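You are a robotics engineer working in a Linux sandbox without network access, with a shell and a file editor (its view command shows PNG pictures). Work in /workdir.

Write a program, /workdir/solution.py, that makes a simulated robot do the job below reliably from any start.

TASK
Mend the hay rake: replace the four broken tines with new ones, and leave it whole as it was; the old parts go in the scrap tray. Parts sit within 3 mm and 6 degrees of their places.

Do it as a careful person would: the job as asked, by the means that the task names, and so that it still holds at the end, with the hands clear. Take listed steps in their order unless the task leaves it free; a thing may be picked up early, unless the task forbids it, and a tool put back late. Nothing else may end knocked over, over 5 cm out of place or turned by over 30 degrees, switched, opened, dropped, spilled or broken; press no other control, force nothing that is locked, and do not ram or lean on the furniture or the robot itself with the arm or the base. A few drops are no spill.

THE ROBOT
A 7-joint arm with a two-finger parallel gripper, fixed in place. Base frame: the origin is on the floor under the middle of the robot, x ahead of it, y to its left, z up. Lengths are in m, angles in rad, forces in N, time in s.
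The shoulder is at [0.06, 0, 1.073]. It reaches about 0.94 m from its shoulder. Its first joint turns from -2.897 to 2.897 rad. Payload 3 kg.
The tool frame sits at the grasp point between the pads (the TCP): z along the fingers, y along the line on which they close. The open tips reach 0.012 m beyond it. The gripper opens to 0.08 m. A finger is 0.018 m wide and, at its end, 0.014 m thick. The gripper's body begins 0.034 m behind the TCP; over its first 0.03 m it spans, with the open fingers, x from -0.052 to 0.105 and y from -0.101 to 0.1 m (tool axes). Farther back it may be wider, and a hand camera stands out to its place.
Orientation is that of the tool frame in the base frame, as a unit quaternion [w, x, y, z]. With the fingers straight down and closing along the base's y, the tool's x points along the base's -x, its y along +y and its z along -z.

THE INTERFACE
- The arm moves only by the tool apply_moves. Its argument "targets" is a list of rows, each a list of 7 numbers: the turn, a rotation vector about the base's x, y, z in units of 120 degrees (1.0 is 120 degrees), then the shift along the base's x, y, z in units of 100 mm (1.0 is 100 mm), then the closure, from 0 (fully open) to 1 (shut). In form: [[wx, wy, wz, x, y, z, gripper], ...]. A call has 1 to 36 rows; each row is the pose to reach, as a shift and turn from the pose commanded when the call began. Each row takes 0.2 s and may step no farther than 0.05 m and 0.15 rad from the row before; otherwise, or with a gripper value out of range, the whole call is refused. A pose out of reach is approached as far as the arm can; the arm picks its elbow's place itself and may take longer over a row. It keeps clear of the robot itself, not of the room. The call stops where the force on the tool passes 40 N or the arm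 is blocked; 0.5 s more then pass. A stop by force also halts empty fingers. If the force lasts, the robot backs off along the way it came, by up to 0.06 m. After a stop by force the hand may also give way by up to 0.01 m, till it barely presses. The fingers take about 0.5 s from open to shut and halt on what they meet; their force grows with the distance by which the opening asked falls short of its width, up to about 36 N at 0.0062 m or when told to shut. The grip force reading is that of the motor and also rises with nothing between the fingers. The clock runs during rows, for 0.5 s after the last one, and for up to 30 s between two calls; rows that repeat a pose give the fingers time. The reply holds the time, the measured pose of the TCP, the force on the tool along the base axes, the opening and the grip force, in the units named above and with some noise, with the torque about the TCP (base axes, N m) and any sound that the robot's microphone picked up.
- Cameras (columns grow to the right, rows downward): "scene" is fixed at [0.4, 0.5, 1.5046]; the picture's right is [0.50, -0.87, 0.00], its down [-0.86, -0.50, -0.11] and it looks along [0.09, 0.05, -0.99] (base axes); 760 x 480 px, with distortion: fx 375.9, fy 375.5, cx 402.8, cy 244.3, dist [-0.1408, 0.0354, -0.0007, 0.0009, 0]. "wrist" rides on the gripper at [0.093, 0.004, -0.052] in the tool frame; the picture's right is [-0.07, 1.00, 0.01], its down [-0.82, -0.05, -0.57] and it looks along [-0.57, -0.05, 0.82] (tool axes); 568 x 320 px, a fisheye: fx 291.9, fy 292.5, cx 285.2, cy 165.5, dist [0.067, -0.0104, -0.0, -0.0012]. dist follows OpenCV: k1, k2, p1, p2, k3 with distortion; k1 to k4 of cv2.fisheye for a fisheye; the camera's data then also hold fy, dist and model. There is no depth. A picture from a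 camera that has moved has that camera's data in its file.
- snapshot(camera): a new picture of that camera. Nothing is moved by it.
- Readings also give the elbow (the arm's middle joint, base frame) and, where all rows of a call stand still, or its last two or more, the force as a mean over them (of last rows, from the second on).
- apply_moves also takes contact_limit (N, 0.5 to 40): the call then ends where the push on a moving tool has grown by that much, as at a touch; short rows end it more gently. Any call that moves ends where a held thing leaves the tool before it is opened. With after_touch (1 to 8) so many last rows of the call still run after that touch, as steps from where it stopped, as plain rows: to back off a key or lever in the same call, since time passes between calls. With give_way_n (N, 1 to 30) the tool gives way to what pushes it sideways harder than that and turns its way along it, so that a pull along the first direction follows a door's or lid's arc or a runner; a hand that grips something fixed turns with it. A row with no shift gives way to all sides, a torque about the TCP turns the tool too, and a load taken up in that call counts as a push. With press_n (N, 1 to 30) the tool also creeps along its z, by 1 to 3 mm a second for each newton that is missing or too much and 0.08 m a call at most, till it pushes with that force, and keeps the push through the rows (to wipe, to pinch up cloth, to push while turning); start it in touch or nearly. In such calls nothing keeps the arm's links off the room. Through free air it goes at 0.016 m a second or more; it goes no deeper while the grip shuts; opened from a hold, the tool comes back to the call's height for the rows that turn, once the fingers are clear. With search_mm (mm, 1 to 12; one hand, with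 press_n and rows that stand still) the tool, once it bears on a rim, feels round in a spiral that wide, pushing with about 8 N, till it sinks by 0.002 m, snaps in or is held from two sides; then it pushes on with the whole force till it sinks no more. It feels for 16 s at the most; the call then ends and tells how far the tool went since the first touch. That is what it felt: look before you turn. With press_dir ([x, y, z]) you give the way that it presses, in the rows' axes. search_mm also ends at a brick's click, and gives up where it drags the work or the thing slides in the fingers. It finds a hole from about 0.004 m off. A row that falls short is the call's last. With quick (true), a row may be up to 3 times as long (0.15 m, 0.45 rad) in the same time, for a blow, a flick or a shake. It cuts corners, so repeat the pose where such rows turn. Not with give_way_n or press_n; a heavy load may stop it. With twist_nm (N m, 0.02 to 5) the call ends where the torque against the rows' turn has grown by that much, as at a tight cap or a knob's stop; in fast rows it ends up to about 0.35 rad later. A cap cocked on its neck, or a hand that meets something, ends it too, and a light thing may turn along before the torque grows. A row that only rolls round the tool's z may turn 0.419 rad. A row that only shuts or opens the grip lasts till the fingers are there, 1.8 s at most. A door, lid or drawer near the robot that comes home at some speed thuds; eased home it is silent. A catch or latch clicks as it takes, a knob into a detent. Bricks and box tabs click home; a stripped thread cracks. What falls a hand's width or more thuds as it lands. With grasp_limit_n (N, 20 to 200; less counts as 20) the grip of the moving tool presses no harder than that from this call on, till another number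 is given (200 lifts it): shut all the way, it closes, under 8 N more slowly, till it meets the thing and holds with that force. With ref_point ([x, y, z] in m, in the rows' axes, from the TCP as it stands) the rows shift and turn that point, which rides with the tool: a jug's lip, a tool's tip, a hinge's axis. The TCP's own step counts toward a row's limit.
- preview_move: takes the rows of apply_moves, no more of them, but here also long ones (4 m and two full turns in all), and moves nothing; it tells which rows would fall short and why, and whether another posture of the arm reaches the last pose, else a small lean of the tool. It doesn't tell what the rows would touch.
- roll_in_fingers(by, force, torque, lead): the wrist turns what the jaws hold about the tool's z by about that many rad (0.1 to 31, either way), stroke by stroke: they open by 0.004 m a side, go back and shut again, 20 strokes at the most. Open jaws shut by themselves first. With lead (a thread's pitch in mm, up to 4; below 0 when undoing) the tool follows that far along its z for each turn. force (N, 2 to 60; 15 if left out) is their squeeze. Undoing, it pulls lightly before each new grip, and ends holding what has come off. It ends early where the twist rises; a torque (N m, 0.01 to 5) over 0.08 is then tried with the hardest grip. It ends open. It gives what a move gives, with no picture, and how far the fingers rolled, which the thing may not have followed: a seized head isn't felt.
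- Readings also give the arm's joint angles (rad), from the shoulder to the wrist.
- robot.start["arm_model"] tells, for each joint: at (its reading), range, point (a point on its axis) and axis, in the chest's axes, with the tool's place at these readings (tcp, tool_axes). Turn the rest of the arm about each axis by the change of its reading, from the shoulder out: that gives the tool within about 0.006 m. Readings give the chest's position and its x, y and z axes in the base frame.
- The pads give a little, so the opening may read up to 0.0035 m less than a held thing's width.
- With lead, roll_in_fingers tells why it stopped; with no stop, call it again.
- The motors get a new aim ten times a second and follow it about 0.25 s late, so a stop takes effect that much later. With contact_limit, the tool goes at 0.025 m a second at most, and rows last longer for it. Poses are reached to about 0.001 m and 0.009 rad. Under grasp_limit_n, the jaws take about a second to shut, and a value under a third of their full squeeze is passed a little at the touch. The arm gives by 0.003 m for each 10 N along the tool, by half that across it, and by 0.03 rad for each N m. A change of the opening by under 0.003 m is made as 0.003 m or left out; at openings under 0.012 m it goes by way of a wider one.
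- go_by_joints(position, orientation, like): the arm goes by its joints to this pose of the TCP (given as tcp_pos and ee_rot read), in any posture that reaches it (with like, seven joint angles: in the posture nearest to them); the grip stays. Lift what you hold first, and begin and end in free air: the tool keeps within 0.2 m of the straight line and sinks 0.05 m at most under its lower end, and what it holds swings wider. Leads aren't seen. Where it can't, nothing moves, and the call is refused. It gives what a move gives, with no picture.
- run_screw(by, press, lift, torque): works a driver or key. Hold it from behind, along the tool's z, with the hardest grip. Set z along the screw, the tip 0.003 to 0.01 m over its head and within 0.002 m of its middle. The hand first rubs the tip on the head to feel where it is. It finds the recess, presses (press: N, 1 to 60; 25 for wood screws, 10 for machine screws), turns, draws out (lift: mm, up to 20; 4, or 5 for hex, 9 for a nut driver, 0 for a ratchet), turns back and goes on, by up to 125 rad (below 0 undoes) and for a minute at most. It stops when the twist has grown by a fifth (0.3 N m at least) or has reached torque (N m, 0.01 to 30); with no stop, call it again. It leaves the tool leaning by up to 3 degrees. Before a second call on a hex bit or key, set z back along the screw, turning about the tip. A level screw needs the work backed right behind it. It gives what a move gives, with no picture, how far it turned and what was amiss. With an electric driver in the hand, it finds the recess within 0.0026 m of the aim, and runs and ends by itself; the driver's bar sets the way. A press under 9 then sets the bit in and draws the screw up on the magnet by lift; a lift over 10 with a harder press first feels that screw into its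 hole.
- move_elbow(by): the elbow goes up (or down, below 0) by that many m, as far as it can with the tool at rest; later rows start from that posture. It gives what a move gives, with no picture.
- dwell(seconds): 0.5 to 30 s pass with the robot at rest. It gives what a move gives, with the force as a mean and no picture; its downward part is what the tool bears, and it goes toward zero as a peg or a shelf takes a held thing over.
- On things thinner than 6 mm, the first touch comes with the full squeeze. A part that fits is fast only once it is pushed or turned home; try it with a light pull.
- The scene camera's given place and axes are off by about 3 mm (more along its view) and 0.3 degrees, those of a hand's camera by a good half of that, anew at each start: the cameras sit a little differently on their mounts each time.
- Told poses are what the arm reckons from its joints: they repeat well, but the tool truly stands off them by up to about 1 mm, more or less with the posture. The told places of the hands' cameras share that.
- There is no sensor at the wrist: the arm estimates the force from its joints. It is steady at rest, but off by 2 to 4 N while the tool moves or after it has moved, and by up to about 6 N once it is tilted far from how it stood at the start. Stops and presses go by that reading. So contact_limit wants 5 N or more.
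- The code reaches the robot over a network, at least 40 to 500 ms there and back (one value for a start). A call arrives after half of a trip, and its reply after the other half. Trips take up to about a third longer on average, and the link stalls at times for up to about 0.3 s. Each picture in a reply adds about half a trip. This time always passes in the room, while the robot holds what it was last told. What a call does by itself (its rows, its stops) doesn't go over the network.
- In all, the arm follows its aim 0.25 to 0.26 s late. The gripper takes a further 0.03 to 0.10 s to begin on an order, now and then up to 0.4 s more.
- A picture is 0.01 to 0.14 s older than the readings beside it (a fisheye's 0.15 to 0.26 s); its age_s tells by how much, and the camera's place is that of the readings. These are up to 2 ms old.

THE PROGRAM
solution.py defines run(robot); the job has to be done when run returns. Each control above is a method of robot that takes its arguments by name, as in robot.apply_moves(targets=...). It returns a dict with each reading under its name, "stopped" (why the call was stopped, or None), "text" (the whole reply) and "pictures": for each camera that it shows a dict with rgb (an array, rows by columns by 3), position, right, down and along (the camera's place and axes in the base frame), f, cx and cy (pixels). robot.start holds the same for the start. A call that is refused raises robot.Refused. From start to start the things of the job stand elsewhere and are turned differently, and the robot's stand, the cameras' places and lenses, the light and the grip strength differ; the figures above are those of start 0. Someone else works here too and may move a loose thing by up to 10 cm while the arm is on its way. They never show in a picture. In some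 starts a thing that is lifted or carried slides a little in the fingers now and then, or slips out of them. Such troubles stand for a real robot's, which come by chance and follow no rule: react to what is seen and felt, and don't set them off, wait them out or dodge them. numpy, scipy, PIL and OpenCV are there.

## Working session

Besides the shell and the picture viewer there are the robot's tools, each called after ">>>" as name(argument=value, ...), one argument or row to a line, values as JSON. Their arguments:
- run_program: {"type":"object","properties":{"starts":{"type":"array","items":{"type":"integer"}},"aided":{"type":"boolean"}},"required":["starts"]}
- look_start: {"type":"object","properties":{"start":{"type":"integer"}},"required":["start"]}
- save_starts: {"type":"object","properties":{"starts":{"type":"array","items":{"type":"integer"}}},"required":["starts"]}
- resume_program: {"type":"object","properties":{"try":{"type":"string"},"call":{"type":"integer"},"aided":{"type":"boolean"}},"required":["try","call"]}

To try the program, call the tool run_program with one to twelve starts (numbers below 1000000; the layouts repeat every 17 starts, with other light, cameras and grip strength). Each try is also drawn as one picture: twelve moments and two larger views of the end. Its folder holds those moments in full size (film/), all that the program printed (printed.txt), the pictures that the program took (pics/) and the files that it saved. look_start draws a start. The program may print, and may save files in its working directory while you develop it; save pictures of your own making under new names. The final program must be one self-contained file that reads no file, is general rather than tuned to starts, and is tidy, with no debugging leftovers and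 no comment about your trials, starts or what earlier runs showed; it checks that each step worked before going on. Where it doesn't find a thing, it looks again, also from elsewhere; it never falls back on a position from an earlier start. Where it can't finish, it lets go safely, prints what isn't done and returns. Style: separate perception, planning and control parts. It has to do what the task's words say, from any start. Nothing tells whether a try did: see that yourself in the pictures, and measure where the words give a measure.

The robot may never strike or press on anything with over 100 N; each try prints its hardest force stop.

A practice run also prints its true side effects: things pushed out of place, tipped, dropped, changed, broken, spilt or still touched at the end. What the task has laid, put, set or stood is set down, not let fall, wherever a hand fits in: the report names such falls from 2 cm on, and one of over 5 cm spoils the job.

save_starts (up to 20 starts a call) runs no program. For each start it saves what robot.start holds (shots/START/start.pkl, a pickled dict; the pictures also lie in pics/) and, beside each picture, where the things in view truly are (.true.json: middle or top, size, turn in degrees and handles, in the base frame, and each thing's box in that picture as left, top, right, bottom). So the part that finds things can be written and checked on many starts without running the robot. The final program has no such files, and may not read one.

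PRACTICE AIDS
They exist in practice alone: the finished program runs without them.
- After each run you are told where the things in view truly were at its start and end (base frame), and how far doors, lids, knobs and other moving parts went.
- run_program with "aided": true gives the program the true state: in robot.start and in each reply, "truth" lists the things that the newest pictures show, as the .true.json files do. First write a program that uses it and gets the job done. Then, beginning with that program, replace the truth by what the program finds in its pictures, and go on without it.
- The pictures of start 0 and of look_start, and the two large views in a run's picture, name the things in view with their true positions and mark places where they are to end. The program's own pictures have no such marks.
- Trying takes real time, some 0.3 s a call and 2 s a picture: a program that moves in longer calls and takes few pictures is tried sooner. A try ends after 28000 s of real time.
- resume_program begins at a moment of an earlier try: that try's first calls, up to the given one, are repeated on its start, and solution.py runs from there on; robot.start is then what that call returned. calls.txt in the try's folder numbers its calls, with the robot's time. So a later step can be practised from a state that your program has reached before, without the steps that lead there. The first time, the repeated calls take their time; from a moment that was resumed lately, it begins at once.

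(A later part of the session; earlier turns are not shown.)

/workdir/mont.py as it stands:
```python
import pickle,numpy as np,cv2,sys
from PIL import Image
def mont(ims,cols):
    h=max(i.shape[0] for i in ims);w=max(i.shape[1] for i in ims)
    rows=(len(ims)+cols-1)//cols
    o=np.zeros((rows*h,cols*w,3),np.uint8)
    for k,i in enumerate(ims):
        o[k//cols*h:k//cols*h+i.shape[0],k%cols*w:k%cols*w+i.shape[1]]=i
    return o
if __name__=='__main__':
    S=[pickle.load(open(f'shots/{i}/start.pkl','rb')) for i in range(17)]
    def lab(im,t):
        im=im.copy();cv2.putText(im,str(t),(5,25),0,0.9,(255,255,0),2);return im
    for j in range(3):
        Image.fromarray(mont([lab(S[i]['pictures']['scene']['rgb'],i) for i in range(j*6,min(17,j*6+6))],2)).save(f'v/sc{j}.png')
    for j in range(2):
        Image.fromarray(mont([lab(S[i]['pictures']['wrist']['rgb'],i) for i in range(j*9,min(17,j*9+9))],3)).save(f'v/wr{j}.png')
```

```bash
cd /workdir && cat src/c_plan.py; ls runs/010_start3 runs/010_start5
```

```text
# ======================================================================================
# Planning
# ======================================================================================

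WIDE, NARROW = 0.080, 0.021     # openings of the fingers: to look, and to go between tines
SHOULDER = np.array([0.06, 0.0, 1.073])
FINGERS_DOWN = np.diag([-1.0, 1.0, -1.0])

# The hand as boxes in the tool frame, each by its lowest and highest corner.
PALM = ((-0.019, -0.101, -0.050), (0.019, 0.101, -0.034))
HAND = [PALM,
        ((-0.023, -0.101, -0.065), (0.023, 0.101, -0.050)),
        ((-0.027, -0.101, -0.085), (0.027, 0.101, -0.065)),
        ((-0.032, -0.101, -0.125), (0.032, 0.101, -0.085)),
        ((-0.052, -0.017, -0.083), (0.000, 0.017, -0.044)),     # housing on its back
        ((0.077, -0.022, -0.087), (0.117, 0.022, -0.045)),      # camera
        ((0.000, -0.010, -0.100), (0.090, 0.010, -0.068)),      # camera's bracket
        ((-0.046, -0.085, -0.160), (0.046, 0.046, -0.105)),     # flange
        ((-0.052, -0.052, -0.280), (0.052, 0.052, -0.160))]     # wrist


def finger_boxes(opening):
    slices = [(-0.006, 0.012, 0.0, 0.0165, 0.009), (-0.012, -0.006, 0.003, 0.0205, 0.0095),
              (-0.018, -0.012, 0.003, 0.0235, 0.010), (-0.034, -0.018, 0.003, 0.026, 0.0105)]
    boxes = []
    for z0, z1, inner, outer, half in slices:
        boxes.append(((-half, opening / 2 + inner, z0), (half, opening / 2 + outer, z1)))
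        boxes.append(((-half, -opening / 2 - outer, z0), (half, -opening / 2 - inner, z1)))
    return boxes


def hand_corners(opening):
    return np.array([[box[i][0], box[j][1], box[k][2]] for box in HAND + finger_boxes(opening)
                     for i in (0, 1) for j in (0, 1) for k in (0, 1)])


@dataclass
class Part:
    """A new tine or a stub, in the base frame or, while it is held, in the tool frame."""
    whole: bool
    foot: np.ndarray
    axis: np.ndarray
    length: float

    @property
    def ends(self):
        return np.array([self.foot, self.foot + self.length * self.axis])

    def in_tool(self, pose):
        return replace(self, foot=pose.to_tool(self.foot), axis=self.axis @ pose.R)

    def in_base(self, pose):
        return replace(self, foot=pose.to_base(self.foot), axis=pose.R @ self.axis)


def balls(points, radius):
    points = np.reshape(points, (-1, 3))
    return np.column_stack([points, np.broadcast_to(radius, len(points))])


@dataclass
class Site:
    """What is known of the things on the table."""
    rake: Row
    seats: list                                     # per seat: "whole", "stub" or "empty"
    leaflet: np.ndarray = field(default_factory=lambda: np.zeros((0, 3)))
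    tray: Tray = None
    block: Row = None
    spares: list = field(default_factory=list)      # the block's seats that hold a tine

    @property
    def scale(self):
        return self.rake.pitch / PITCH

    @property
    def bar_top(self):
        return self.rake.centre[2] + TENON_LENGTH * self.scale

    @property
    def table(self):
        return self.bar_top - BAR_SIZE[2] * self.scale

    @property
    def tips(self):
        return self.rake.centre[2] + TINE_LENGTH * self.scale

    def mouth(self, seat):
        return at_height(self.rake.seat(seat), self.bar_top)

    def obstacles(self, without=None):
        """Everything on the table as balls (x, y, z, radius), but for the tine at `without`."""
        rake, scale = self.rake, self.scale
        standing = [(rake.seat(i), state) for i, state in enumerate(self.seats) if state != "empty"]
        standing += [(self.block.seat(i), "whole") for i in self.spares]
        found = []
        for foot, state in standing:
            if without is None or np.linalg.norm((foot - without)[:2]) > 0.015:
                heights = np.arange((TINE_LENGTH - 0.002 if state == "whole" else STUB_LENGTH - 0.005) * scale,
                                    TENON_LENGTH, -0.003)
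                found.append(balls(foot + heights[:, None] * UP, tine_radius(heights, scale)))
        under_top = at_height(rake.centre, self.bar_top - 0.007)
        found.append(balls(level_grid(under_top, rake.angle, BAR_SIZE[0] * scale / 2, 0.008, 0.008), 0.008))
        for sign in (1, -1):
            clamp = under_top + sign * 4 * rake.pitch * rake.along
            found.append(balls(level_grid(clamp, rake.angle, 0.008, 0.024, 0.008), 0.008))
            found.append(balls(level_grid(at_height(clamp, self.table), rake.angle, 0.008, 0.048, 0.008), 0.009))
        for rise in np.arange(0, LEAFLET_HEIGHT, 0.015):
            found.append(balls(self.leaflet + rise * (UP + np.tan(LEAFLET_LEAN) * rake.across), 0.008))
        if self.block:
            top = at_height(self.block.centre, self.table + BLOCK_SIZE[2] - 0.008)
            found.append(balls(level_grid(top, self.block.angle, 0.085, 0.015, 0.01), 0.010))
        if self.tray:
            tray = self.tray
            a, b = heading(tray.angle) * tray.length / 2, heading(tray.angle + np.pi / 2) * tray.width / 2
            t = np.linspace(-1, 1, 24)[:, None]
            rim = tray.centre + np.concatenate([a + t * b, -a + t * b, b + t * a, -b + t * a])
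            found += [balls(rim + z * UP, 0.007) for z in (TRAY_RIM - 0.006, TRAY_RIM / 2)]
        return np.concatenate(found)


def clearance(pose, opening, obstacles, floor):
    """The least distance of the hand from the obstacles and from the level `floor`."""
    least = pose.to_base(hand_corners(opening))[:, 2].min() - floor
    points = pose.to_tool(obstacles[:, :3])
    near = np.all((points > (-0.09, -0.14, -0.32)) & (points < (0.155, 0.14, 0.05)), axis=1)
    if near.any():
        boxes = np.array(HAND + finger_boxes(opening))
        out = np.maximum(boxes[:, 0] - points[near, None], points[near, None] - boxes[:, 1])
        gaps = np.linalg.norm(np.maximum(out, 0), axis=-1) + np.minimum(out.max(-1), 0)
        least = min(least, (gaps.min(1) - obstacles[near, 3]).min())
    return least


def attitude(yaw, lean=0.0, roll=0.0):
    """The hand with its camera facing `yaw`; with lean > 0 the fingers point that way too."""
    return Rotation.from_euler("ZXY", [yaw, roll, -lean]).as_matrix() @ FINGERS_DOWN


def tilt_and_yaw(pose):
    """Splits an attitude into a tilt (a rotation vector) and a yaw within the wrist's range."""
    normal = np.cross(-UP, pose.R[:, 2])
    tilt = normal / np.sinc(np.arctan2(np.linalg.norm(normal), -pose.R[2, 2]) / np.pi)
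    yaw = bearing(Rotation.from_rotvec(-tilt).apply(-pose.R[:, 0]))
    middle = bearing(pose.p - SHOULDER) + np.pi / 4
    return tilt, middle + wrap(yaw - middle)


def wrist_turn(pose):
    """How far the hand is turned from facing away from the shoulder."""
    return tilt_and_yaw(pose)[1] - bearing(pose.p - SHOULDER)


def reachable(pose):
    """Whether the arm gets there with the elbow still bent and the wrist within its range."""
    to_shoulder = SHOULDER - (pose.p - 0.207 * pose.R[:, 2])
    axial = to_shoulder @ pose.R[:, 2]
    stretch = np.hypot(axial, np.sqrt(to_shoulder @ to_shoulder - axial ** 2) - 0.088)
    if not 0.24 < stretch < 0.695:
        return False
    forearm = np.arccos((0.393 ** 2 + stretch ** 2 - 0.327 ** 2) / (2 * 0.393 * stretch)) + 0.212
    bend = np.arccos(-axial / stretch) - forearm
    return -0.45 < bend < 2.6 and -1.85 < wrist_turn(pose) < 3.4


def raised(pose, level, opening, held=None):
    """The pose, lifted as far as needed to keep the hand and its load above `level`."""
    points = hand_corners(opening)
    if held:
        points = np.concatenate([points, held.ends, [held.foot - 0.015 * held.axis]])
    return pose.shifted(max(0.0, level - pose.to_base(points)[:, 2].min()) * UP)


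def between(start, goal, step=0.035, turn=0.11):
    """Poses in even steps from `start` (left out) to `goal`."""
    (tilt0, yaw0), (tilt1, yaw1) = tilt_and_yaw(start), tilt_and_yaw(goal)
    angle = np.hypot(np.linalg.norm(tilt1 - tilt0), yaw1 - yaw0)
    count = int(max(np.linalg.norm(goal.p - start.p) / step, angle / turn)) + 1
    return [Pose(start.p + t * (goal.p - start.p),
                 Rotation.from_rotvec(tilt0 + t * (tilt1 - tilt0)).as_matrix() @ attitude(yaw0 + t * (yaw1 - yaw0)))
            for t in np.arange(1, count + 1) / count]


def plan_route(site, start, goal, opening, held):
    """A way over the tines: its first pose is straight above `start`, its last above `goal`."""
    obstacles = site.obstacles()
    for level in site.tips + np.arange(0.012, 0.2, 0.03):
        first, last = raised(start, level, opening, held), raised(goal, level, opening, held)
        way = [first] + [raised(pose, level, opening, held) for pose in between(first, last)]
        if all(clearance(pose, opening, obstacles, site.table) > 0.008 for pose in way):
            break
    return way


def plan_look(site, camera, target, yaw, distance, lean=0.0, roll=0.0):
    """A free pose from which the camera sees `target`, as near to the wished one as can be."""
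    place, sight = camera
    obstacles = site.obstacles()
    outward = wrap(bearing(target - SHOULDER) - yaw)
    options = sorted(((more, swing, farther) for more in np.arange(0, 0.8, 0.08) for swing in (0, 0.3, 0.6, 1)
                      for farther in (0, 0.02, 0.05, 0.1)), key=lambda o: o[0] + o[1] + 4 * o[2])
    for more, swing, farther in options:
        R = attitude(yaw + swing * outward, lean + more, roll)
        pose = raised(Pose(target - R @ (place + (distance + farther) * sight), R), site.tips + 0.013, WIDE)
        if reachable(pose) and clearance(pose, WIDE, obstacles, site.table) > 0.011:
            return pose
    raise Trouble("there is no free place to look from")


def usable(site, pose, held=None):
    return reachable(pose) and reachable(raised(pose, site.tips + 0.012, NARROW, held))


def roomiest(site, poses, obstacles, enough, held=None):
    """Of these poses the one with the most room (up to `enough`) and the least contortion."""
    best = (-np.inf, None)
    for pose in poses:
        if usable(site, pose, held):
            room = min(clearance(pose, NARROW, obstacles, site.table), enough)
            merit = room - 0.002 * (1 + pose.R[2, 2]) - 0.0003 * abs(wrist_turn(pose))
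            if merit > best[0]:
                best = (merit, pose)
    return best


def grips_round(point, lean, step=3):
    """Poses that have `point` in the middle of the pads, from all sides."""
    turned = [attitude(yaw, lean) for yaw in np.radians(np.arange(0, 360, step))]
    return [Pose(point - 0.004 * R[:, 2], R) for R in turned]


def plan_stub_grip(site, seat):
    """Upright and askew between the neighbours if the arm reaches that, else leaning in from the front."""
    foot = site.rake.seat(seat)
    obstacles = site.obstacles(without=foot)
    top = foot + STUB_SOLID * site.scale * UP
    poses = grips_round(top - 0.007 * UP, 0.0, step=1)
    for lean in np.radians([-50, -55, -60, -65]):
        for yaw in site.rake.angle - np.pi / 2 + np.radians([-6, -3, 0, 3, 6]):
            R = attitude(yaw, lean)
            poses.append(Pose(top - 0.009 * UP - 0.005 * R[:, 2], R))
    merit, pose = roomiest(site, poses, obstacles, 0.006)
    if merit < -0.003:
        raise Trouble(f"the hand does not fit in at seat {seat + 1}")
    return pose


def grip_height(site, lean):
    """Where a standing tine is held, over its foot: as low as the palm allows."""
    return TINE_LENGTH * site.scale - 0.032 + 0.02 * abs(np.sin(lean))


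def plan_spare_grip(site, foot, seat):
    """A grip on the tine that stands at `foot`, with which it can also be set into `seat`."""
    at_block, at_rake = site.obstacles(without=foot), site.obstacles(without=site.rake.seat(seat))
    best = (-0.002, None)
    for lean in np.radians([0, 6, 12, 18, -12, -18, 24, -24]):
        lift = grip_height(site, lean) * UP
        put, _ = roomiest(site, grips_round(site.rake.seat(seat) + lift, lean), at_rake, 0.007)
        take, pose = roomiest(site, grips_round(foot + lift, lean), at_block, 0.007)
        if min(put, take) > best[0]:
            best = (min(put, take), pose)
        if best[0] > 0.0035:
            break
    if best[1] is None:
        raise Trouble(f"no grip on a new tine suits seat {seat + 1}")
    return best[1]


def plan_seating(site, foot, held):
    """The pose in which the held tine stands upright with its foot at `foot`."""
    lean = np.arctan2(-held.axis[0], -held.axis[2])
    turned = [attitude(yaw, lean) for yaw in np.radians(np.arange(0, 360, 2))]
    merit, pose = roomiest(site, [Pose(foot - R @ held.foot, R) for R in turned],
                           site.obstacles(without=foot), 0.008, held)
    if merit < -0.003:
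        raise Trouble("the hand has no room to set the tine")
    return pose


def plan_laying(site, held, lane):
    """A pose that puts the held part as flat as can be on the tray's floor, in lane 0 to 3."""
    tray, obstacles = site.tray, site.obstacles()
    floor = site.table + TRAY_FLOOR
    spot = tray.centre + (lane - 1.5) * 0.017 * heading(tray.angle + np.pi / 2)
    options = []
    for yaw in tray.angle + np.radians(np.arange(0, 360, 15)):
        for lean in np.radians(np.arange(-60, 35, 5)):
            R = attitude(yaw, lean)
            low, high = sorted(held.ends @ R.T, key=lambda end: end[2])
            run = at_height(high - low, 0)
            if np.linalg.norm(run) < 0.2 * held.length:
                continue
            for slide in (0.0, -0.02, 0.02):
                landing = spot - (held.length / 2 + slide) * unit(run)
                if tray.holds(landing, -0.014) and tray.holds(landing + held.length * unit(run), -0.014):
                    pose = Pose(at_height(landing, floor + TENON_RADIUS) - low, R)
                    cost = (max((high - low)[2] / 2, 0.016) + 0.003 * abs(np.sin(yaw - tray.angle))
                            + 0.03 * abs(slide) + 0.002 * (1 + R[2, 2]) + 0.0005 * abs(wrist_turn(pose)))
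                    options.append((cost, pose))
    for _, pose in sorted(options, key=lambda option: option[0]):
        if usable(site, pose, held) and clearance(pose, NARROW, obstacles, floor + 0.010) > 0.004:
            return pose
    raise Trouble("the hand has no room in the tray")
runs/010_start3:
calls.txt
film
film.png
log.pkl
pics
printed.txt
solution.py
trace.txt

runs/010_start5:
calls.txt
film
film.png
log.pkl
pics
printed.txt
solution.py
trace.txt
```

```bash
cd /workdir && cut -c1-190 runs/010_start3/trace.txt | sed -e 's/ q \[[^]]*\]//' | awk 'NR>28' | head -190
```

```text
   #23 apply 16 33.8 [0.3998, 0.4901, 0.9391] F [0.6, -2.5, 0.4] w 0.08  
   #24 apply 1 34.6 [0.4005, 0.4903, 0.9396] F [0.2, -2.5, 0.1] w 0.08  
   #25 snap V7
  = fit_rake [V2,V3,V4,V5,V6,V7] Row([0.3408 0.5766 0.765 ] -0.7854 0.0400 12) [-0.0023  0.0013 -0.0002 -0.0015 -0.0044 -0.001 ] -> Row([0.3372 0.5794 0.7659] -0.8005 0.0389 12) (1.6s)
  = find_leaflet V1 Row([0.3372 0.5794 0.7659] -0.8005 0.0389 12) 0.7465 -> arr(45, 3) (0.0s)
  = find_tray V1 0.7465 -> [Tray([0.1597 0.5762 0.7465] -0.8117 0.1741 0.1147),True] (0.1s)
>> find_block 
   #26 apply 13 39.7 [0.2063, 0.4686, 1.0532] F [1.3, -0.1, 0.6] w 0.08  
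   #27 apply 1 40.5 [0.2068, 0.4688, 1.0532] F [1.1, -0.3, 0.7] w 0.08  
   #28 snap V8
  = find_plank V8 [0.1800,0.0420,0.0240] 0.7645  -> [0.5256,[0.3924 0.2786 0.7645],-1.0472] (1.0s)
   #29 apply 15 45.3 [0.3563, 0.298, 0.9227] F [-0.5, 0.5, 1.4] w 0.08  
   #30 apply 1 46.1 [0.356, 0.2983, 0.9227] F [-0.3, 0.4, 1.1] w 0.08  
   #31 snap V9
   #32 apply 15 50.0 [0.3723, 0.2425, 0.9223] F [0.3, 0.6, 0.5] w 0.08  
   #33 apply 1 50.8 [0.3725, 0.2424, 0.9223] F [0.3, 0.5, 0.6] w 0.08  
   #34 snap V10
>> pull_stub  1
  = plan_stub_grip  1 -> Pose([0.2154 0.7048 0.8115] yaw 94 tilt 0) (0.3s)
   #35 apply 14 54.6 [0.2152, 0.7054, 0.8883] F [0.6, -0.8, 1.8] w 0.08  
>> take  Part(False [0.2154 0.7048 0.7659] [0. 0. 1.] 0.0602) Pose([0.2154 0.7048 0.8115] yaw 94 tilt 0)
   #36 apply 1 55.8 [0.2149, 0.7043, 0.8876] F [0.1, -0.1, 0.7] w 0.0209  
   #37 apply 4 57.4 [0.2155, 0.7049, 0.8724] F [1.5, 0.5, 1.1] w 0.0209  
   #38 apply 4 58.8 [0.2151, 0.7053, 0.8573] F [-0.4, 0.4, 2.4] w 0.0209  
   #39 apply 6 60.6 [0.2156, 0.7055, 0.8347] F [0.1, 0.5, 1.4] w 0.0209  
   #40 apply 6 62.4 [0.2153, 0.7047, 0.8113] F [0.3, 0.3, 0.9] w 0.0209  
   #41 apply 1 63.8 [0.2158, 0.7047, 0.8116] F [1.6, 0.5, 1.1] w 0.0114  
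   #42 apply 1 64.6 [0.2158, 0.7047, 0.8116] F [2.1, 0.5, 1.1] w 0.0114  
   #43 apply 16 68.4 [0.2154, 0.704, 0.8417] F [-0.4, -0.4, -1.0] w 0.0114 pop 
   #44 apply 7 70.5 [0.2153, 0.7043, 0.9365] F [-1.1, 1.1, -0.8] w 0.0114  
>> scrap 
>> find_tray 
   #45 apply 6 72.2 [0.1464, 0.5826, 0.9554] F [-1.5, 0.8, 0.3] w 0.0114  
   #46 apply 1 73.0 [0.1469, 0.5826, 0.9552] F [-2.1, 0.8, 0.7] w 0.0114  
   #47 snap V11
  = find_tray V11 0.7465 -> [Tray([0.1582 0.5766 0.7465] -0.8076 0.1730 0.1144),False] (0.0s)
   #48 apply 1 74.0 [0.1427, 0.5778, 0.9842] F [-0.8, 0.7, 0.3] w 0.0114  
   #49 apply 1 74.8 [0.1428, 0.578, 0.9845] F [-0.8, 1.1, 0.6] w 0.0114  
   #50 snap V12
  = find_tray V12 0.7465 -> [Tray([0.1586 0.5761 0.7465] -0.8058 0.1719 0.1149),False] (0.0s)
   #51 apply 4 76.5 [0.2172, 0.4836, 0.9549] F [-1.0, 0.2, 0.6] w 0.0114  
   #52 apply 1 77.3 [0.2169, 0.4838, 0.9551] F [-1.2, 0.1, 0.6] w 0.0114  
   #53 snap V13
  = find_tray V13 0.7465 -> [Tray([0.1589 0.5722 0.7465] -0.8288 0.1752 0.1123),False] (0.0s)
   #54 apply 4 79.0 [0.1433, 0.5737, 0.9848] F [0.0, -1.5, 0.5] w 0.0114  
   #55 apply 1 79.8 [0.1434, 0.5735, 0.9847] F [-0.1, -1.3, 0.8] w 0.0114  
   #56 snap V14
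  = find_tray V14 0.7465 -> [Tray([0.1581 0.5767 0.7465] -0.8076 0.1723 0.1142),False] (0.0s)
   #57 apply 11 82.8 [0.3973, 0.3084, 0.9552] F [0.3, 0.0, 0.1] w 0.0113  
   #58 apply 1 83.7 [0.3971, 0.3088, 0.9553] F [0.4, -0.2, -0.1] w 0.0113  
   #59 snap V15
  = find_tray V15 0.7465 -> [Tray([0.1774 0.5565 0.7465] -0.8036 0.1651 0.1148),False] (0.0s)
   #60 apply 10 86.4 [0.1622, 0.5588, 0.985] F [0.9, -0.5, 0.8] w 0.0113  
   #61 apply 1 87.2 [0.1623, 0.5588, 0.9848] F [0.6, -0.7, 1.2] w 0.0113  
   #62 snap V16
  = find_tray V16 0.7465 -> [Tray([0.1583 0.5763 0.7465] -0.8008 0.1734 0.1140),False] (0.0s)
   #63 apply 5 89.0 [0.0409, 0.6582, 0.9545] F [0.2, -0.8, 0.7] w 0.0113  
   #64 apply 1 89.8 [0.0411, 0.6581, 0.9543] F [0.1, -0.8, 1.0] w 0.0113  
   #65 snap V17
  = find_tray V17 0.7465 -> [Tray([0.1553 0.5784 0.7465] -0.8157 0.1729 0.1142),False] (0.0s)
   #66 apply 4 91.4 [0.1397, 0.58, 0.9843] F [-1.0, 0.2, 0.3] w 0.0113  
   #67 apply 1 92.2 [0.1402, 0.5801, 0.9849] F [-0.4, -0.1, 0.1] w 0.0113  
   #68 snap V18
  = find_tray V18 0.7465 -> [Tray([0.1584 0.5761 0.7465] -0.8023 0.1722 0.1141),True] (0.0s)
  = plan_laying  Part(False [-0.0001  0.      0.0457] [-0.0014 -0.     -1.    ] 0.0602) 0 -> Pose([0.1533 0.5658 0.7843] yaw 209 tilt 50) (0.1s)
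   #69 apply 24 97.9 [0.1528, 0.566, 0.9147] F [1.4, 0.7, 2.1] w 0.0113  
   #70 apply 3 99.1 [0.1535, 0.5657, 0.8238] F [2.4, 0.3, 1.2] w 0.0113  
   #71 apply 21 103.9 [0.1531, 0.5658, 0.7838] F [0.9, -0.2, 0.5] w 0.0113  
   #72 apply 1 104.7 [0.1531, 0.5658, 0.7838] F [0.8, 0.0, 0.6] w 0.0213  
>> find_tray 
   #73 apply 8 106.9 [0.1533, 0.5657, 0.8908] F [2.1, -0.6, -1.4] w 0.0213  
   #74 apply 1 108.1 [0.1532, 0.5655, 0.8911] F [1.9, 0.3, 0.1] w 0.08  
   #75 apply 24 113.5 [0.1444, 0.5828, 0.9551] F [0.4, -0.7, 0.3] w 0.08  
   #76 apply 1 114.3 [0.1445, 0.5828, 0.9549] F [0.0, -0.7, 0.4] w 0.08  
   #77 snap V19
  = find_tray V19 0.7465 -> [Tray([0.1585 0.5763 0.7465] -0.8124 0.1720 0.1147),True] (0.0s)
  = stubs_in_tray V19 Tray([0.1585 0.5763 0.7465] -0.8124 0.1720 0.1147) 0.9713 -> 1.2366 (0.0s)
>> take_spare  1
   #78 apply 17 118.5 [0.3584, 0.3413, 0.8886] F [-1.1, 0.1, -0.4] w 0.08  
   #79 apply 1 119.3 [0.358, 0.3416, 0.8889] F [-0.6, -0.2, -0.3] w 0.08  
   #80 snap V20
   #81 apply 15 123.1 [0.3544, 0.3254, 0.8889] F [0.5, 0.4, -0.5] w 0.08  
   #82 apply 1 123.9 [0.3543, 0.3255, 0.8887] F [0.5, 0.4, -0.5] w 0.08  
   #83 snap V21
  = locate_tine [V20,V21] [0.3641 0.3319 0.7528] 0.9713 -> [0.364  0.332  0.7528] (0.0s)
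  = plan_spare_grip  [0.364  0.332  0.7528] 1 -> Pose([0.364  0.332  0.8224] yaw 63 tilt 0) (0.1s)
   #84 apply 2 125.2 [0.3638, 0.3322, 0.8875] F [0.6, -0.8, -0.2] w 0.08  
>> take  Part(True [0.364  0.332  0.7528] [0. 0. 1.] 0.0976) Pose([0.364  0.332  0.8224] yaw 63 tilt 0)
   #85 apply 1 126.4 [0.3637, 0.332, 0.8875] F [0.6, -0.8, -0.2] w 0.021  
   #86 apply 4 127.8 [0.3644, 0.3324, 0.8741] F [0.2, -0.8, 1.0] w 0.021  
   #87 apply 4 129.2 [0.3645, 0.3324, 0.8615] F [1.1, -0.7, 0.5] w 0.021  
   #88 apply 5 130.8 [0.3638, 0.3321, 0.842] F [0.4, 0.2, 1.1] w 0.021  
   #89 apply 5 132.4 [0.3641, 0.3318, 0.8229] F [0.8, 1.3, 0.4] w 0.021  
   #90 apply 1 133.4 [0.364, 0.3317, 0.8229] F [0.7, 1.1, 0.3] w 0.0104  
   #91 apply 1 134.2 [0.364, 0.3317, 0.8229] F [0.6, 1.2, 0.3] w 0.0104  
   #92 apply 9 136.6 [0.3634, 0.3318, 0.8473] F [1.3, -0.6, -0.7] w 0.0104  
   #93 apply 8 138.8 [0.364, 0.3317, 0.9621] F [-0.9, -2.3, -2.8] w 0.0104  
>> seat_tine  1
  = plan_seating  [0.2154 0.7048 0.7659] Part(True [-0.0004  0.      0.0701] [ 0.0014 -0.     -1.    ] 0.0976) -> Pose([0.2154 0.7046 0.836 ] yaw 84 tilt 0) (0.1s)
   #94 apply 12 141.9 [0.2155, 0.7049, 0.961] F [-0.2, -0.4, 1.3] w 0.0104  
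   #95 apply 5 143.5 [0.2154, 0.7043, 0.8858] F [0.5, -0.5, 1.8] w 0.0104  
   #96 apply 3 144.7 [0.2154, 0.7046, 0.8773] F [0.5, -0.6, 1.5] w 0.0104  
   #97 apply 1 145.5 [0.2154, 0.7045, 0.877] F [0.5, -0.5, 1.3] w 0.0104  
   #98 snap V22
  = find_foot V22 [0.2155 0.7048 0.8069] [-0.0015  0.0001  1.    ] 0.9713 -> -0.0220 (0.0s)
  = find_hole V22 [0.2154 0.7048 0.7815] 0.9713 -> [289.325  116.3177] (0.0s)
  hole-lattice [-0.35 -0.26 -0.  ]
   #99 apply 4 147.1 [0.2154, 0.7048, 0.8629] F [1.2, 0.1, 1.2] w 0.0104  
   #100 apply 1 147.9 [0.2153, 0.7047, 0.8587] F [1.0, 0.0, 1.4] w 0.0104  
   #101 apply 1 148.7 [0.2154, 0.7047, 0.8578] F [1.0, 0.4, 1.8] w 0.0104  
   #102 apply 1 149.5 [0.2156, 0.7054, 0.8549] F [1.5, -0.1, 0.5] w 0.0104  
   #103 apply 12 151.2 [0.2159, 0.7057, 0.8507] F [1.3, 0.1, 0.7] w 0.0104  STOP stopped in row 5: the force on the tool changed by as much as was aske
   #104 dwell 0 152.2 [0.2159, 0.7058, 0.8509] F [1.4, -0.1, 0.7] w 0.0104  
PRINT peck [0. 0. 0.] depth 0.7 foot-mouth [-0.9 -0.2]
   #105 apply 3 153.4 [0.2154, 0.7055, 0.8645] F [0.0, -0.6, -1.8] w 0.0104  
   #106 apply 1 154.2 [0.2171, 0.705, 0.8631] F [-0.3, -1.0, -0.3] w 0.0104  
   #107 apply 1 155.1 [0.2171, 0.7051, 0.8595] F [-0.2, -0.6, 0.9] w 0.0104  
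   #108 apply 1 155.8 [0.2166, 0.7039, 0.8564] F [0.1, -0.2, 0.8] w 0.0104  
   #109 apply 1 156.7 [0.2174, 0.7053, 0.855] F [1.1, -1.8, 0.4] w 0.0104  
   #110 apply 12 159.6 [0.2169, 0.7056, 0.837] F [-0.3, -1.5, 1.8] w 0.0104  STOP stopped in row 12: the force on the tool changed by as much as was as
   #111 dwell 0 160.7 [0.2169, 0.7056, 0.8371] F [-0.3, -1.6, 1.3] w 0.0104  
PRINT peck [1.4 0.  0. ] depth 14.5 foot-mouth [-0.9 -1.2]
   #112 apply 3 161.9 [0.217, 0.7056, 0.8369] F [-1.1, -2.6, 5.2] w 0.0104  
   #113 apply 3 163.1 [0.217, 0.7057, 0.8369] F [-1.2, -4.0, 8.6] w 0.0104  
   #114 apply 3 164.3 [0.2169, 0.7055, 0.8368] F [-0.6, -2.7, 11.4] w 0.0104  
   #115 apply 3 165.5 [0.217, 0.7055, 0.8368] F [-2.0, -3.4, 14.6] w 0.0104  
   #116 apply 3 166.7 [0.217, 0.7056, 0.8366] F [-1.6, -2.3, 17.1] w 0.0104  
   #117 apply 3 167.9 [0.2162, 0.7053, 0.8356] F [-1.1, -4.4, 20.1] w 0.0104 snap 
   #118 apply 3 169.1 [0.216, 0.7043, 0.8358] F [-1.2, -0.7, 10.8] w 0.0104  
   #119 apply 1 170.3 [0.216, 0.704, 0.8356] F [0.4, -1.0, 1.2] w 0.0215  
   #120 apply 4 171.7 [0.2165, 0.7031, 0.8832] F [2.4, -1.2, -1.1] w 0.0215  
>> pull_stub  4
  = plan_stub_grip  4 -> Pose([0.2966 0.6212 0.8115] yaw -10 tilt 0) (0.3s)
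   #121 apply 1 172.8 [0.2161, 0.7034, 0.888] F [0.8, -0.4, -1.3] w 0.0215  
   #122 apply 15 176.4 [0.2964, 0.6215, 0.8876] F [-1.1, 0.2, 0.3] w 0.0215  
>> take  Part(False [0.2966 0.6212 0.7659] [0. 0. 1.] 0.0602) Pose([0.2966 0.6212 0.8115] yaw -10 tilt 0)
   #123 apply 4 177.8 [0.2973, 0.6213, 0.8723] F [-0.2, 0.3, 1.9] w 0.0215  
   #124 apply 4 179.2 [0.2969, 0.621, 0.857] F [-1.7, -0.4, 1.3] w 0.0215  
   #125 apply 6 181.0 [0.2964, 0.6209, 0.8339] F [1.5, -0.3, 1.4] w 0.0215  
   #126 apply 6 182.8 [0.2968, 0.621, 0.812] F [0.4, 1.1, 3.0] w 0.0215  
   #127 apply 1 183.8 [0.2968, 0.621, 0.8122] F [0.1, 0.8, 3.2] w 0.0107  
   #128 apply 1 184.7 [0.2968, 0.621, 0.8122] F [0.1, 1.0, 3.2] w 0.0107  
   #129 apply 16 188.5 [0.2964, 0.6213, 0.8419] F [0.2, -0.3, -0.4] w 0.0107 pop 
   #130 apply 7 190.5 [0.2967, 0.6215, 0.9382] F [-0.6, 0.8, -0.9] w 0.0107  
>> scrap 
>> find_tray 
   #131 apply 15 194.1 [0.1448, 0.5826, 0.9546] F [0.2, 0.5, -0.1] w 0.0106  
   #132 apply 1 194.9 [0.1453, 0.5823, 0.9546] F [-0.8, 0.4, 0.3] w 0.0106  
   #133 snap V23
  = find_tray V23 0.7465 -> [Tray([0.1586 0.5763 0.7465] -0.8199 0.1723 0.1149),False] (0.0s)
   #134 apply 1 195.9 [0.1423, 0.5779, 0.9844] F [-1.2, -1.3, 0.1] w 0.0106  
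   #135 apply 1 196.7 [0.1425, 0.578, 0.9846] F [-1.3, -0.9, 0.4] w 0.0106  
   #136 snap V24
  = find_tray V24 0.7465 -> [Tray([0.1588 0.5762 0.7465] -0.8003 0.1728 0.1152),False] (0.0s)
   #137 apply 4 198.3 [0.2182, 0.4831, 0.9549] F [-2.2, 0.5, 2.3] w 0.0106  
   #138 apply 1 199.1 [0.218, 0.4834, 0.9549] F [-2.1, 0.7, 2.3] w 0.0106  
   #139 snap V25
  = find_tray V25 0.7465 -> [Tray([0.1595 0.573  0.7465] -0.8176 0.1741 0.1139),False] (0.0s)
   #140 apply 4 200.7 [0.1437, 0.5744, 0.9847] F [0.8, -2.3, 0.3] w 0.0106  
   #141 apply 1 201.5 [0.1435, 0.5742, 0.9848] F [0.6, -2.1, 0.5] w 0.0106  
   #142 snap V26
  = find_tray V26 0.7465 -> [Tray([0.1583 0.5766 0.7465] -0.8176 0.1727 0.1149),False] (0.0s)
   #143 apply 11 204.5 [0.3977, 0.3091, 0.9547] F [-0.7, -2.1, 0.4] w 0.0106  
   #144 apply 1 205.3 [0.3974, 0.3096, 0.9549] F [-0.6, -2.2, 0.4] w 0.0106  
   #145 snap V27
  = find_tray V27 0.7465 -> [Tray([0.1783 0.5561 0.7465] -0.7854 0.1626 0.1146),False] (0.0s)
   #146 apply 10 208.1 [0.163, 0.5582, 0.9852] F [0.3, -0.5, -1.0] w 0.0106  
   #147 apply 1 208.9 [0.1629, 0.5579, 0.9849] F [0.1, -0.2, -0.5] w 0.0106  
   #148 snap V28
  = find_tray V28 0.7465 -> [Tray([0.1588 0.5758 0.7465] -0.8029 0.1727 0.1141),False] (0.0s)
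   #149 apply 5 210.8 [0.0408, 0.6585, 0.9552] F [0.6, -2.1, 1.5] w 0.0106  
   #150 apply 1 211.6 [0.0411, 0.6585, 0.9552] F [0.7, -2.4, 1.3] w 0.0106  
   #151 snap V29
  = find_tray V29 0.7465 -> [Tray([0.156  0.5785 0.7465] -0.8067 0.1731 0.1149),False] (0.0s)
   #152 apply 4 213.2 [0.1401, 0.5796, 0.9838] F [-1.1, 0.0, 1.8] w 0.0106  
   #153 apply 1 214.0 [0.1405, 0.5799, 0.9841] F [-1.3, 0.0, 1.8] w 0.0106  
   #154 snap V30
  = find_tray V30 0.7465 -> [Tray([0.1589 0.5766 0.7465] -0.8043 0.1715 0.1154),True] (0.0s)
  = plan_laying  Part(False [0.0001 0.     0.0463] [ 0.0022  0.     -1.    ] 0.0602) 1 -> Pose([0.1629 0.5602 0.7845] yaw 134 tilt 50) (0.1s)
   #155 apply 11 217.2 [0.1634, 0.5601, 0.9153] F [-0.7, -0.2, 1.1] w 0.0106  
   #156 apply 3 218.4 [0.163, 0.5607, 0.825] F [-1.8, -0.3, 1.8] w 0.0106  
   #157 apply 21 223.2 [0.1621, 0.5598, 0.7827] F [0.0, -0.1, 1.8] w 0.0106  
   #158 apply 1 224.2 [0.162, 0.5598, 0.7828] F [0.3, -0.2, 1.9] w 0.0206  
>> find_tray 
   #159 apply 8 226.4 [0.1617, 0.5597, 0.8912] F [-0.5, -0.8, 0.6] w 0.0206  
   #160 apply 1 228.0 [0.162, 0.5595, 0.8911] F [0.0, -0.1, 1.1] w 0.08  
   #161 apply 11 230.8 [0.1452, 0.5832, 0.9556] F [-1.5, -0.8, -0.7] w 0.08  
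   #162 apply 1 231.6 [0.1457, 0.5836, 0.9553] F [-1.7, -0.7, -0.2] w 0.08  
   #163 snap V31
  = find_tray V31 0.7465 -> [Tray([0.1588 0.5758 0.7465] -0.8058 0.1721 0.1144),True] (0.0s)
```

View /workdir/runs/010_start3/film.png

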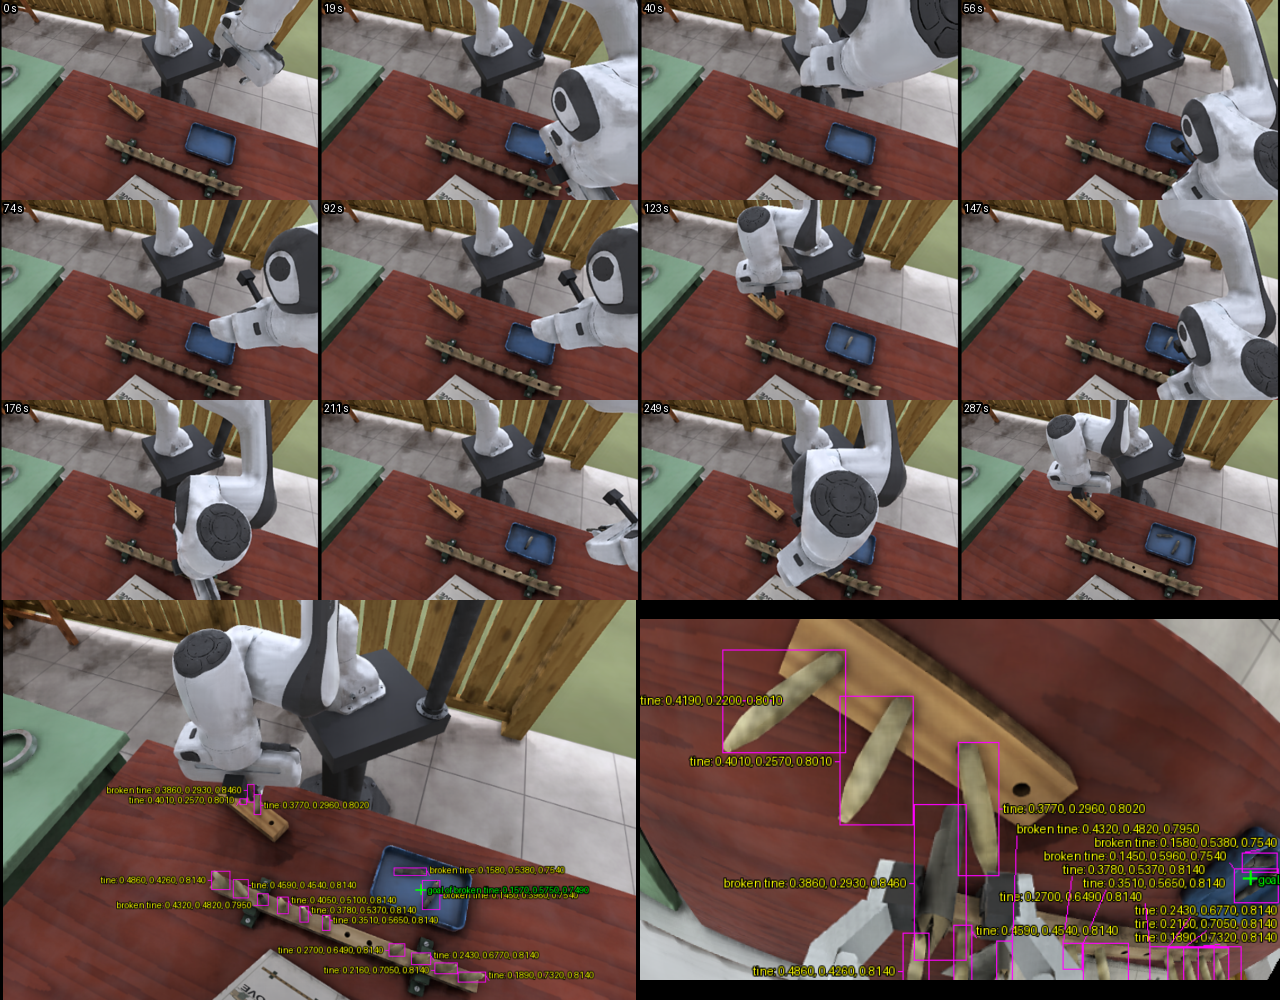

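```bash
cd /workdir && cut -c1-170 runs/010_start3/trace.txt | sed -e 's/ q \[[^]]*\]//' | awk 'NR>218' | head -70; cat vl.py; python3 vl.py runs/010_start3 1 2 11 22 33 34 35 36
```

```text
  = stubs_in_tray V31 Tray([0.1588 0.5758 0.7465] -0.8058 0.1721 0.1144) 0.9713 -> 2.4149 (0.0s)
>> pull_stub  5
  = plan_stub_grip  5 -> Pose([0.3236 0.5933 0.8115] yaw 98 tilt 0) (0.3s)
   #164 apply 6 234.1 [0.3242, 0.5929, 0.8881] F [-1.2, 0.3, 0.1] w 0.08  
>> take  Part(False [0.3236 0.5933 0.7659] [0. 0. 1.] 0.0602) Pose([0.3236 0.5933 0.8115] yaw 98 tilt 0)
   #165 apply 1 235.3 [0.3241, 0.5927, 0.888] F [-0.9, 0.5, 0.5] w 0.021  
   #166 apply 4 236.7 [0.3235, 0.5931, 0.8724] F [1.6, -0.4, 1.4] w 0.021  
   #167 apply 4 238.1 [0.3236, 0.5934, 0.8573] F [0.7, 0.3, 1.5] w 0.021  
   #168 apply 6 239.9 [0.3236, 0.5934, 0.8342] F [0.3, -0.4, 1.4] w 0.021  
   #169 apply 6 241.7 [0.3238, 0.5933, 0.8117] F [0.8, 0.1, 1.2] w 0.021  
   #170 apply 1 242.7 [0.3242, 0.5933, 0.8118] F [1.8, 0.3, 0.7] w 0.0107  
   #171 apply 1 243.5 [0.3242, 0.5934, 0.8118] F [2.1, 0.4, 0.5] w 0.0107  
   #172 apply 16 247.3 [0.3237, 0.5937, 0.8416] F [0.4, -0.8, -0.5] w 0.0107 pop 
   #173 apply 7 249.3 [0.3229, 0.5935, 0.9372] F [0.1, -1.3, -1.0] w 0.0106  
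>> scrap 
>> find_tray 
   #174 apply 6 251.2 [0.1456, 0.5818, 0.9555] F [-1.0, -1.1, 0.6] w 0.0106  
   #175 apply 1 252.0 [0.1457, 0.5822, 0.9554] F [-1.2, -1.1, 0.9] w 0.0106  
   #176 snap V32
  = find_tray V32 0.7465 -> [Tray([0.1579 0.5765 0.7465] -0.8023 0.1729 0.1142),False] (0.0s)
   #177 apply 1 253.1 [0.1425, 0.5779, 0.9843] F [-0.1, -0.8, 1.1] w 0.0106  
   #178 apply 1 254.0 [0.1424, 0.578, 0.9843] F [-0.3, -0.7, 1.2] w 0.0106  
   #179 snap V33
  = find_tray V33 0.7465 -> [Tray([0.1588 0.576  0.7465] -0.8013 0.1723 0.1154),True] (0.0s)
  = plan_laying  Part(False [-0.0001  0.      0.0459] [ 0.0015 -0.     -1.    ] 0.0602) 2 -> Pose([0.1753 0.5712 0.7844] yaw 134 tilt 50) (0.1s)
   #180 apply 11 257.1 [0.1758, 0.5714, 0.9154] F [-1.6, 0.3, 1.0] w 0.0106  
   #181 apply 3 258.3 [0.175, 0.5707, 0.8238] F [-2.7, 0.4, 1.7] w 0.0106  
   #182 apply 21 263.1 [0.1754, 0.5718, 0.7832] F [-2.2, 0.4, 2.3] w 0.0106  
   #183 apply 1 264.1 [0.1754, 0.5718, 0.7832] F [-2.2, 0.5, 2.1] w 0.0206  
>> find_tray 
   #184 apply 8 266.3 [0.1753, 0.5718, 0.8916] F [-0.8, 0.6, 0.0] w 0.0206  
   #185 apply 1 267.5 [0.1753, 0.5719, 0.8917] F [-0.8, 0.7, 0.1] w 0.0798  
   #186 apply 11 270.3 [0.1459, 0.5822, 0.9558] F [0.0, -1.8, -0.2] w 0.0798  
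   #187 apply 1 271.1 [0.1458, 0.5823, 0.9548] F [0.0, -1.1, 0.1] w 0.0798  
   #188 snap V34
  = find_tray V34 0.7465 -> [Tray([0.1585 0.5764 0.7465] -0.8098 0.1725 0.1147),True] (0.0s)
  = stubs_in_tray V34 Tray([0.1585 0.5764 0.7465] -0.8098 0.1725 0.1147) 0.9713 -> 2.8742 (0.0s)
>> take_spare  4
   #189 apply 17 275.3 [0.3758, 0.3043, 0.8882] F [-0.4, 1.0, 1.3] w 0.0798  
   #190 apply 1 276.1 [0.3757, 0.3045, 0.8884] F [-0.4, 1.1, 1.2] w 0.0798  
   #191 snap V35
   #192 apply 15 279.9 [0.3725, 0.2878, 0.8891] F [0.7, 0.3, -0.2] w 0.0798  
   #193 apply 1 280.7 [0.3725, 0.2878, 0.889] F [0.7, 0.4, -0.4] w 0.0798  
   #194 snap V36
  = locate_tine [V35,V36] [0.3825 0.2945 0.7528] 0.9713 -> [0.3821 0.295  0.7528] (0.0s)
  = plan_spare_grip  [0.3821 0.295  0.7528] 4 -> Pose([0.3821 0.295  0.8224] yaw 60 tilt 0) (0.1s)
   #195 apply 2 281.9 [0.382, 0.2951, 0.8872] F [1.2, -2.0, -0.5] w 0.0798  
>> take  Part(True [0.3821 0.295  0.7528] [0. 0. 1.] 0.0976) Pose([0.3821 0.295  0.8224] yaw 60 tilt 0)
   #196 apply 1 283.2 [0.382, 0.295, 0.8873] F [1.1, -2.0, -0.5] w 0.0207  
   #197 apply 4 284.6 [0.3822, 0.2955, 0.874] F [0.4, -1.0, 2.1] w 0.0207  
   #198 apply 4 285.9 [0.3818, 0.2949, 0.8623] F [0.4, 0.2, 5.3] w 0.0207  
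   #199 apply 6 287.1 [0.3826, 0.2948, 0.8624] F [0.4, 0.4, 3.6] w 0.0207  STOP stopped in row 3: the force on the tool changed by 
!! take Trouble('something is in the way of the fingers')
!! take_spare Trouble('something is in the way of the fingers')
!! mend Trouble('something is in the way of the fingers')
Traceback (most recent call last):
  File "solution.py", line 1176, in run
    try: _run(p)
         ~~~~^^^
  File "solution.py", line 1123, in run
    Job(robot).mend()
    ~~~~~~~~~~~~~~~^^
  File "solution.py", line 1145, in g
    try: r=f(*a,**k)
           ~^^^^^^^^
  File "solution.py", line 1118, in mend
    self.take_spare(seat)
    ~~~~~~~~~~~~~~~^^^^^^
  File "solution.py", line 1145, in g
    try: r=f(*a,**k)
import sys,pickle,cv2,numpy as np
from PIL import Image
from mont import mont
L=pickle.load(open(sys.argv[1]+'/log.pkl','rb'))
idx=[int(i) for i in sys.argv[4:]] or range(len(L))
sc=float(sys.argv[2]);ims=[]
for i in idx:
    r=L[i]['pic']['rgb'];r=r if r.ndim==3 else cv2.imdecode(r,1);im=cv2.resize(r,None,fx=sc,fy=sc,interpolation=cv2.INTER_CUBIC);cv2.putText(im,str(i),(5,25),0,0.9,(255,255,0),2);ims.append(im)
Image.fromarray(mont(ims,int(sys.argv[3]))).save('v/a.png')
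```

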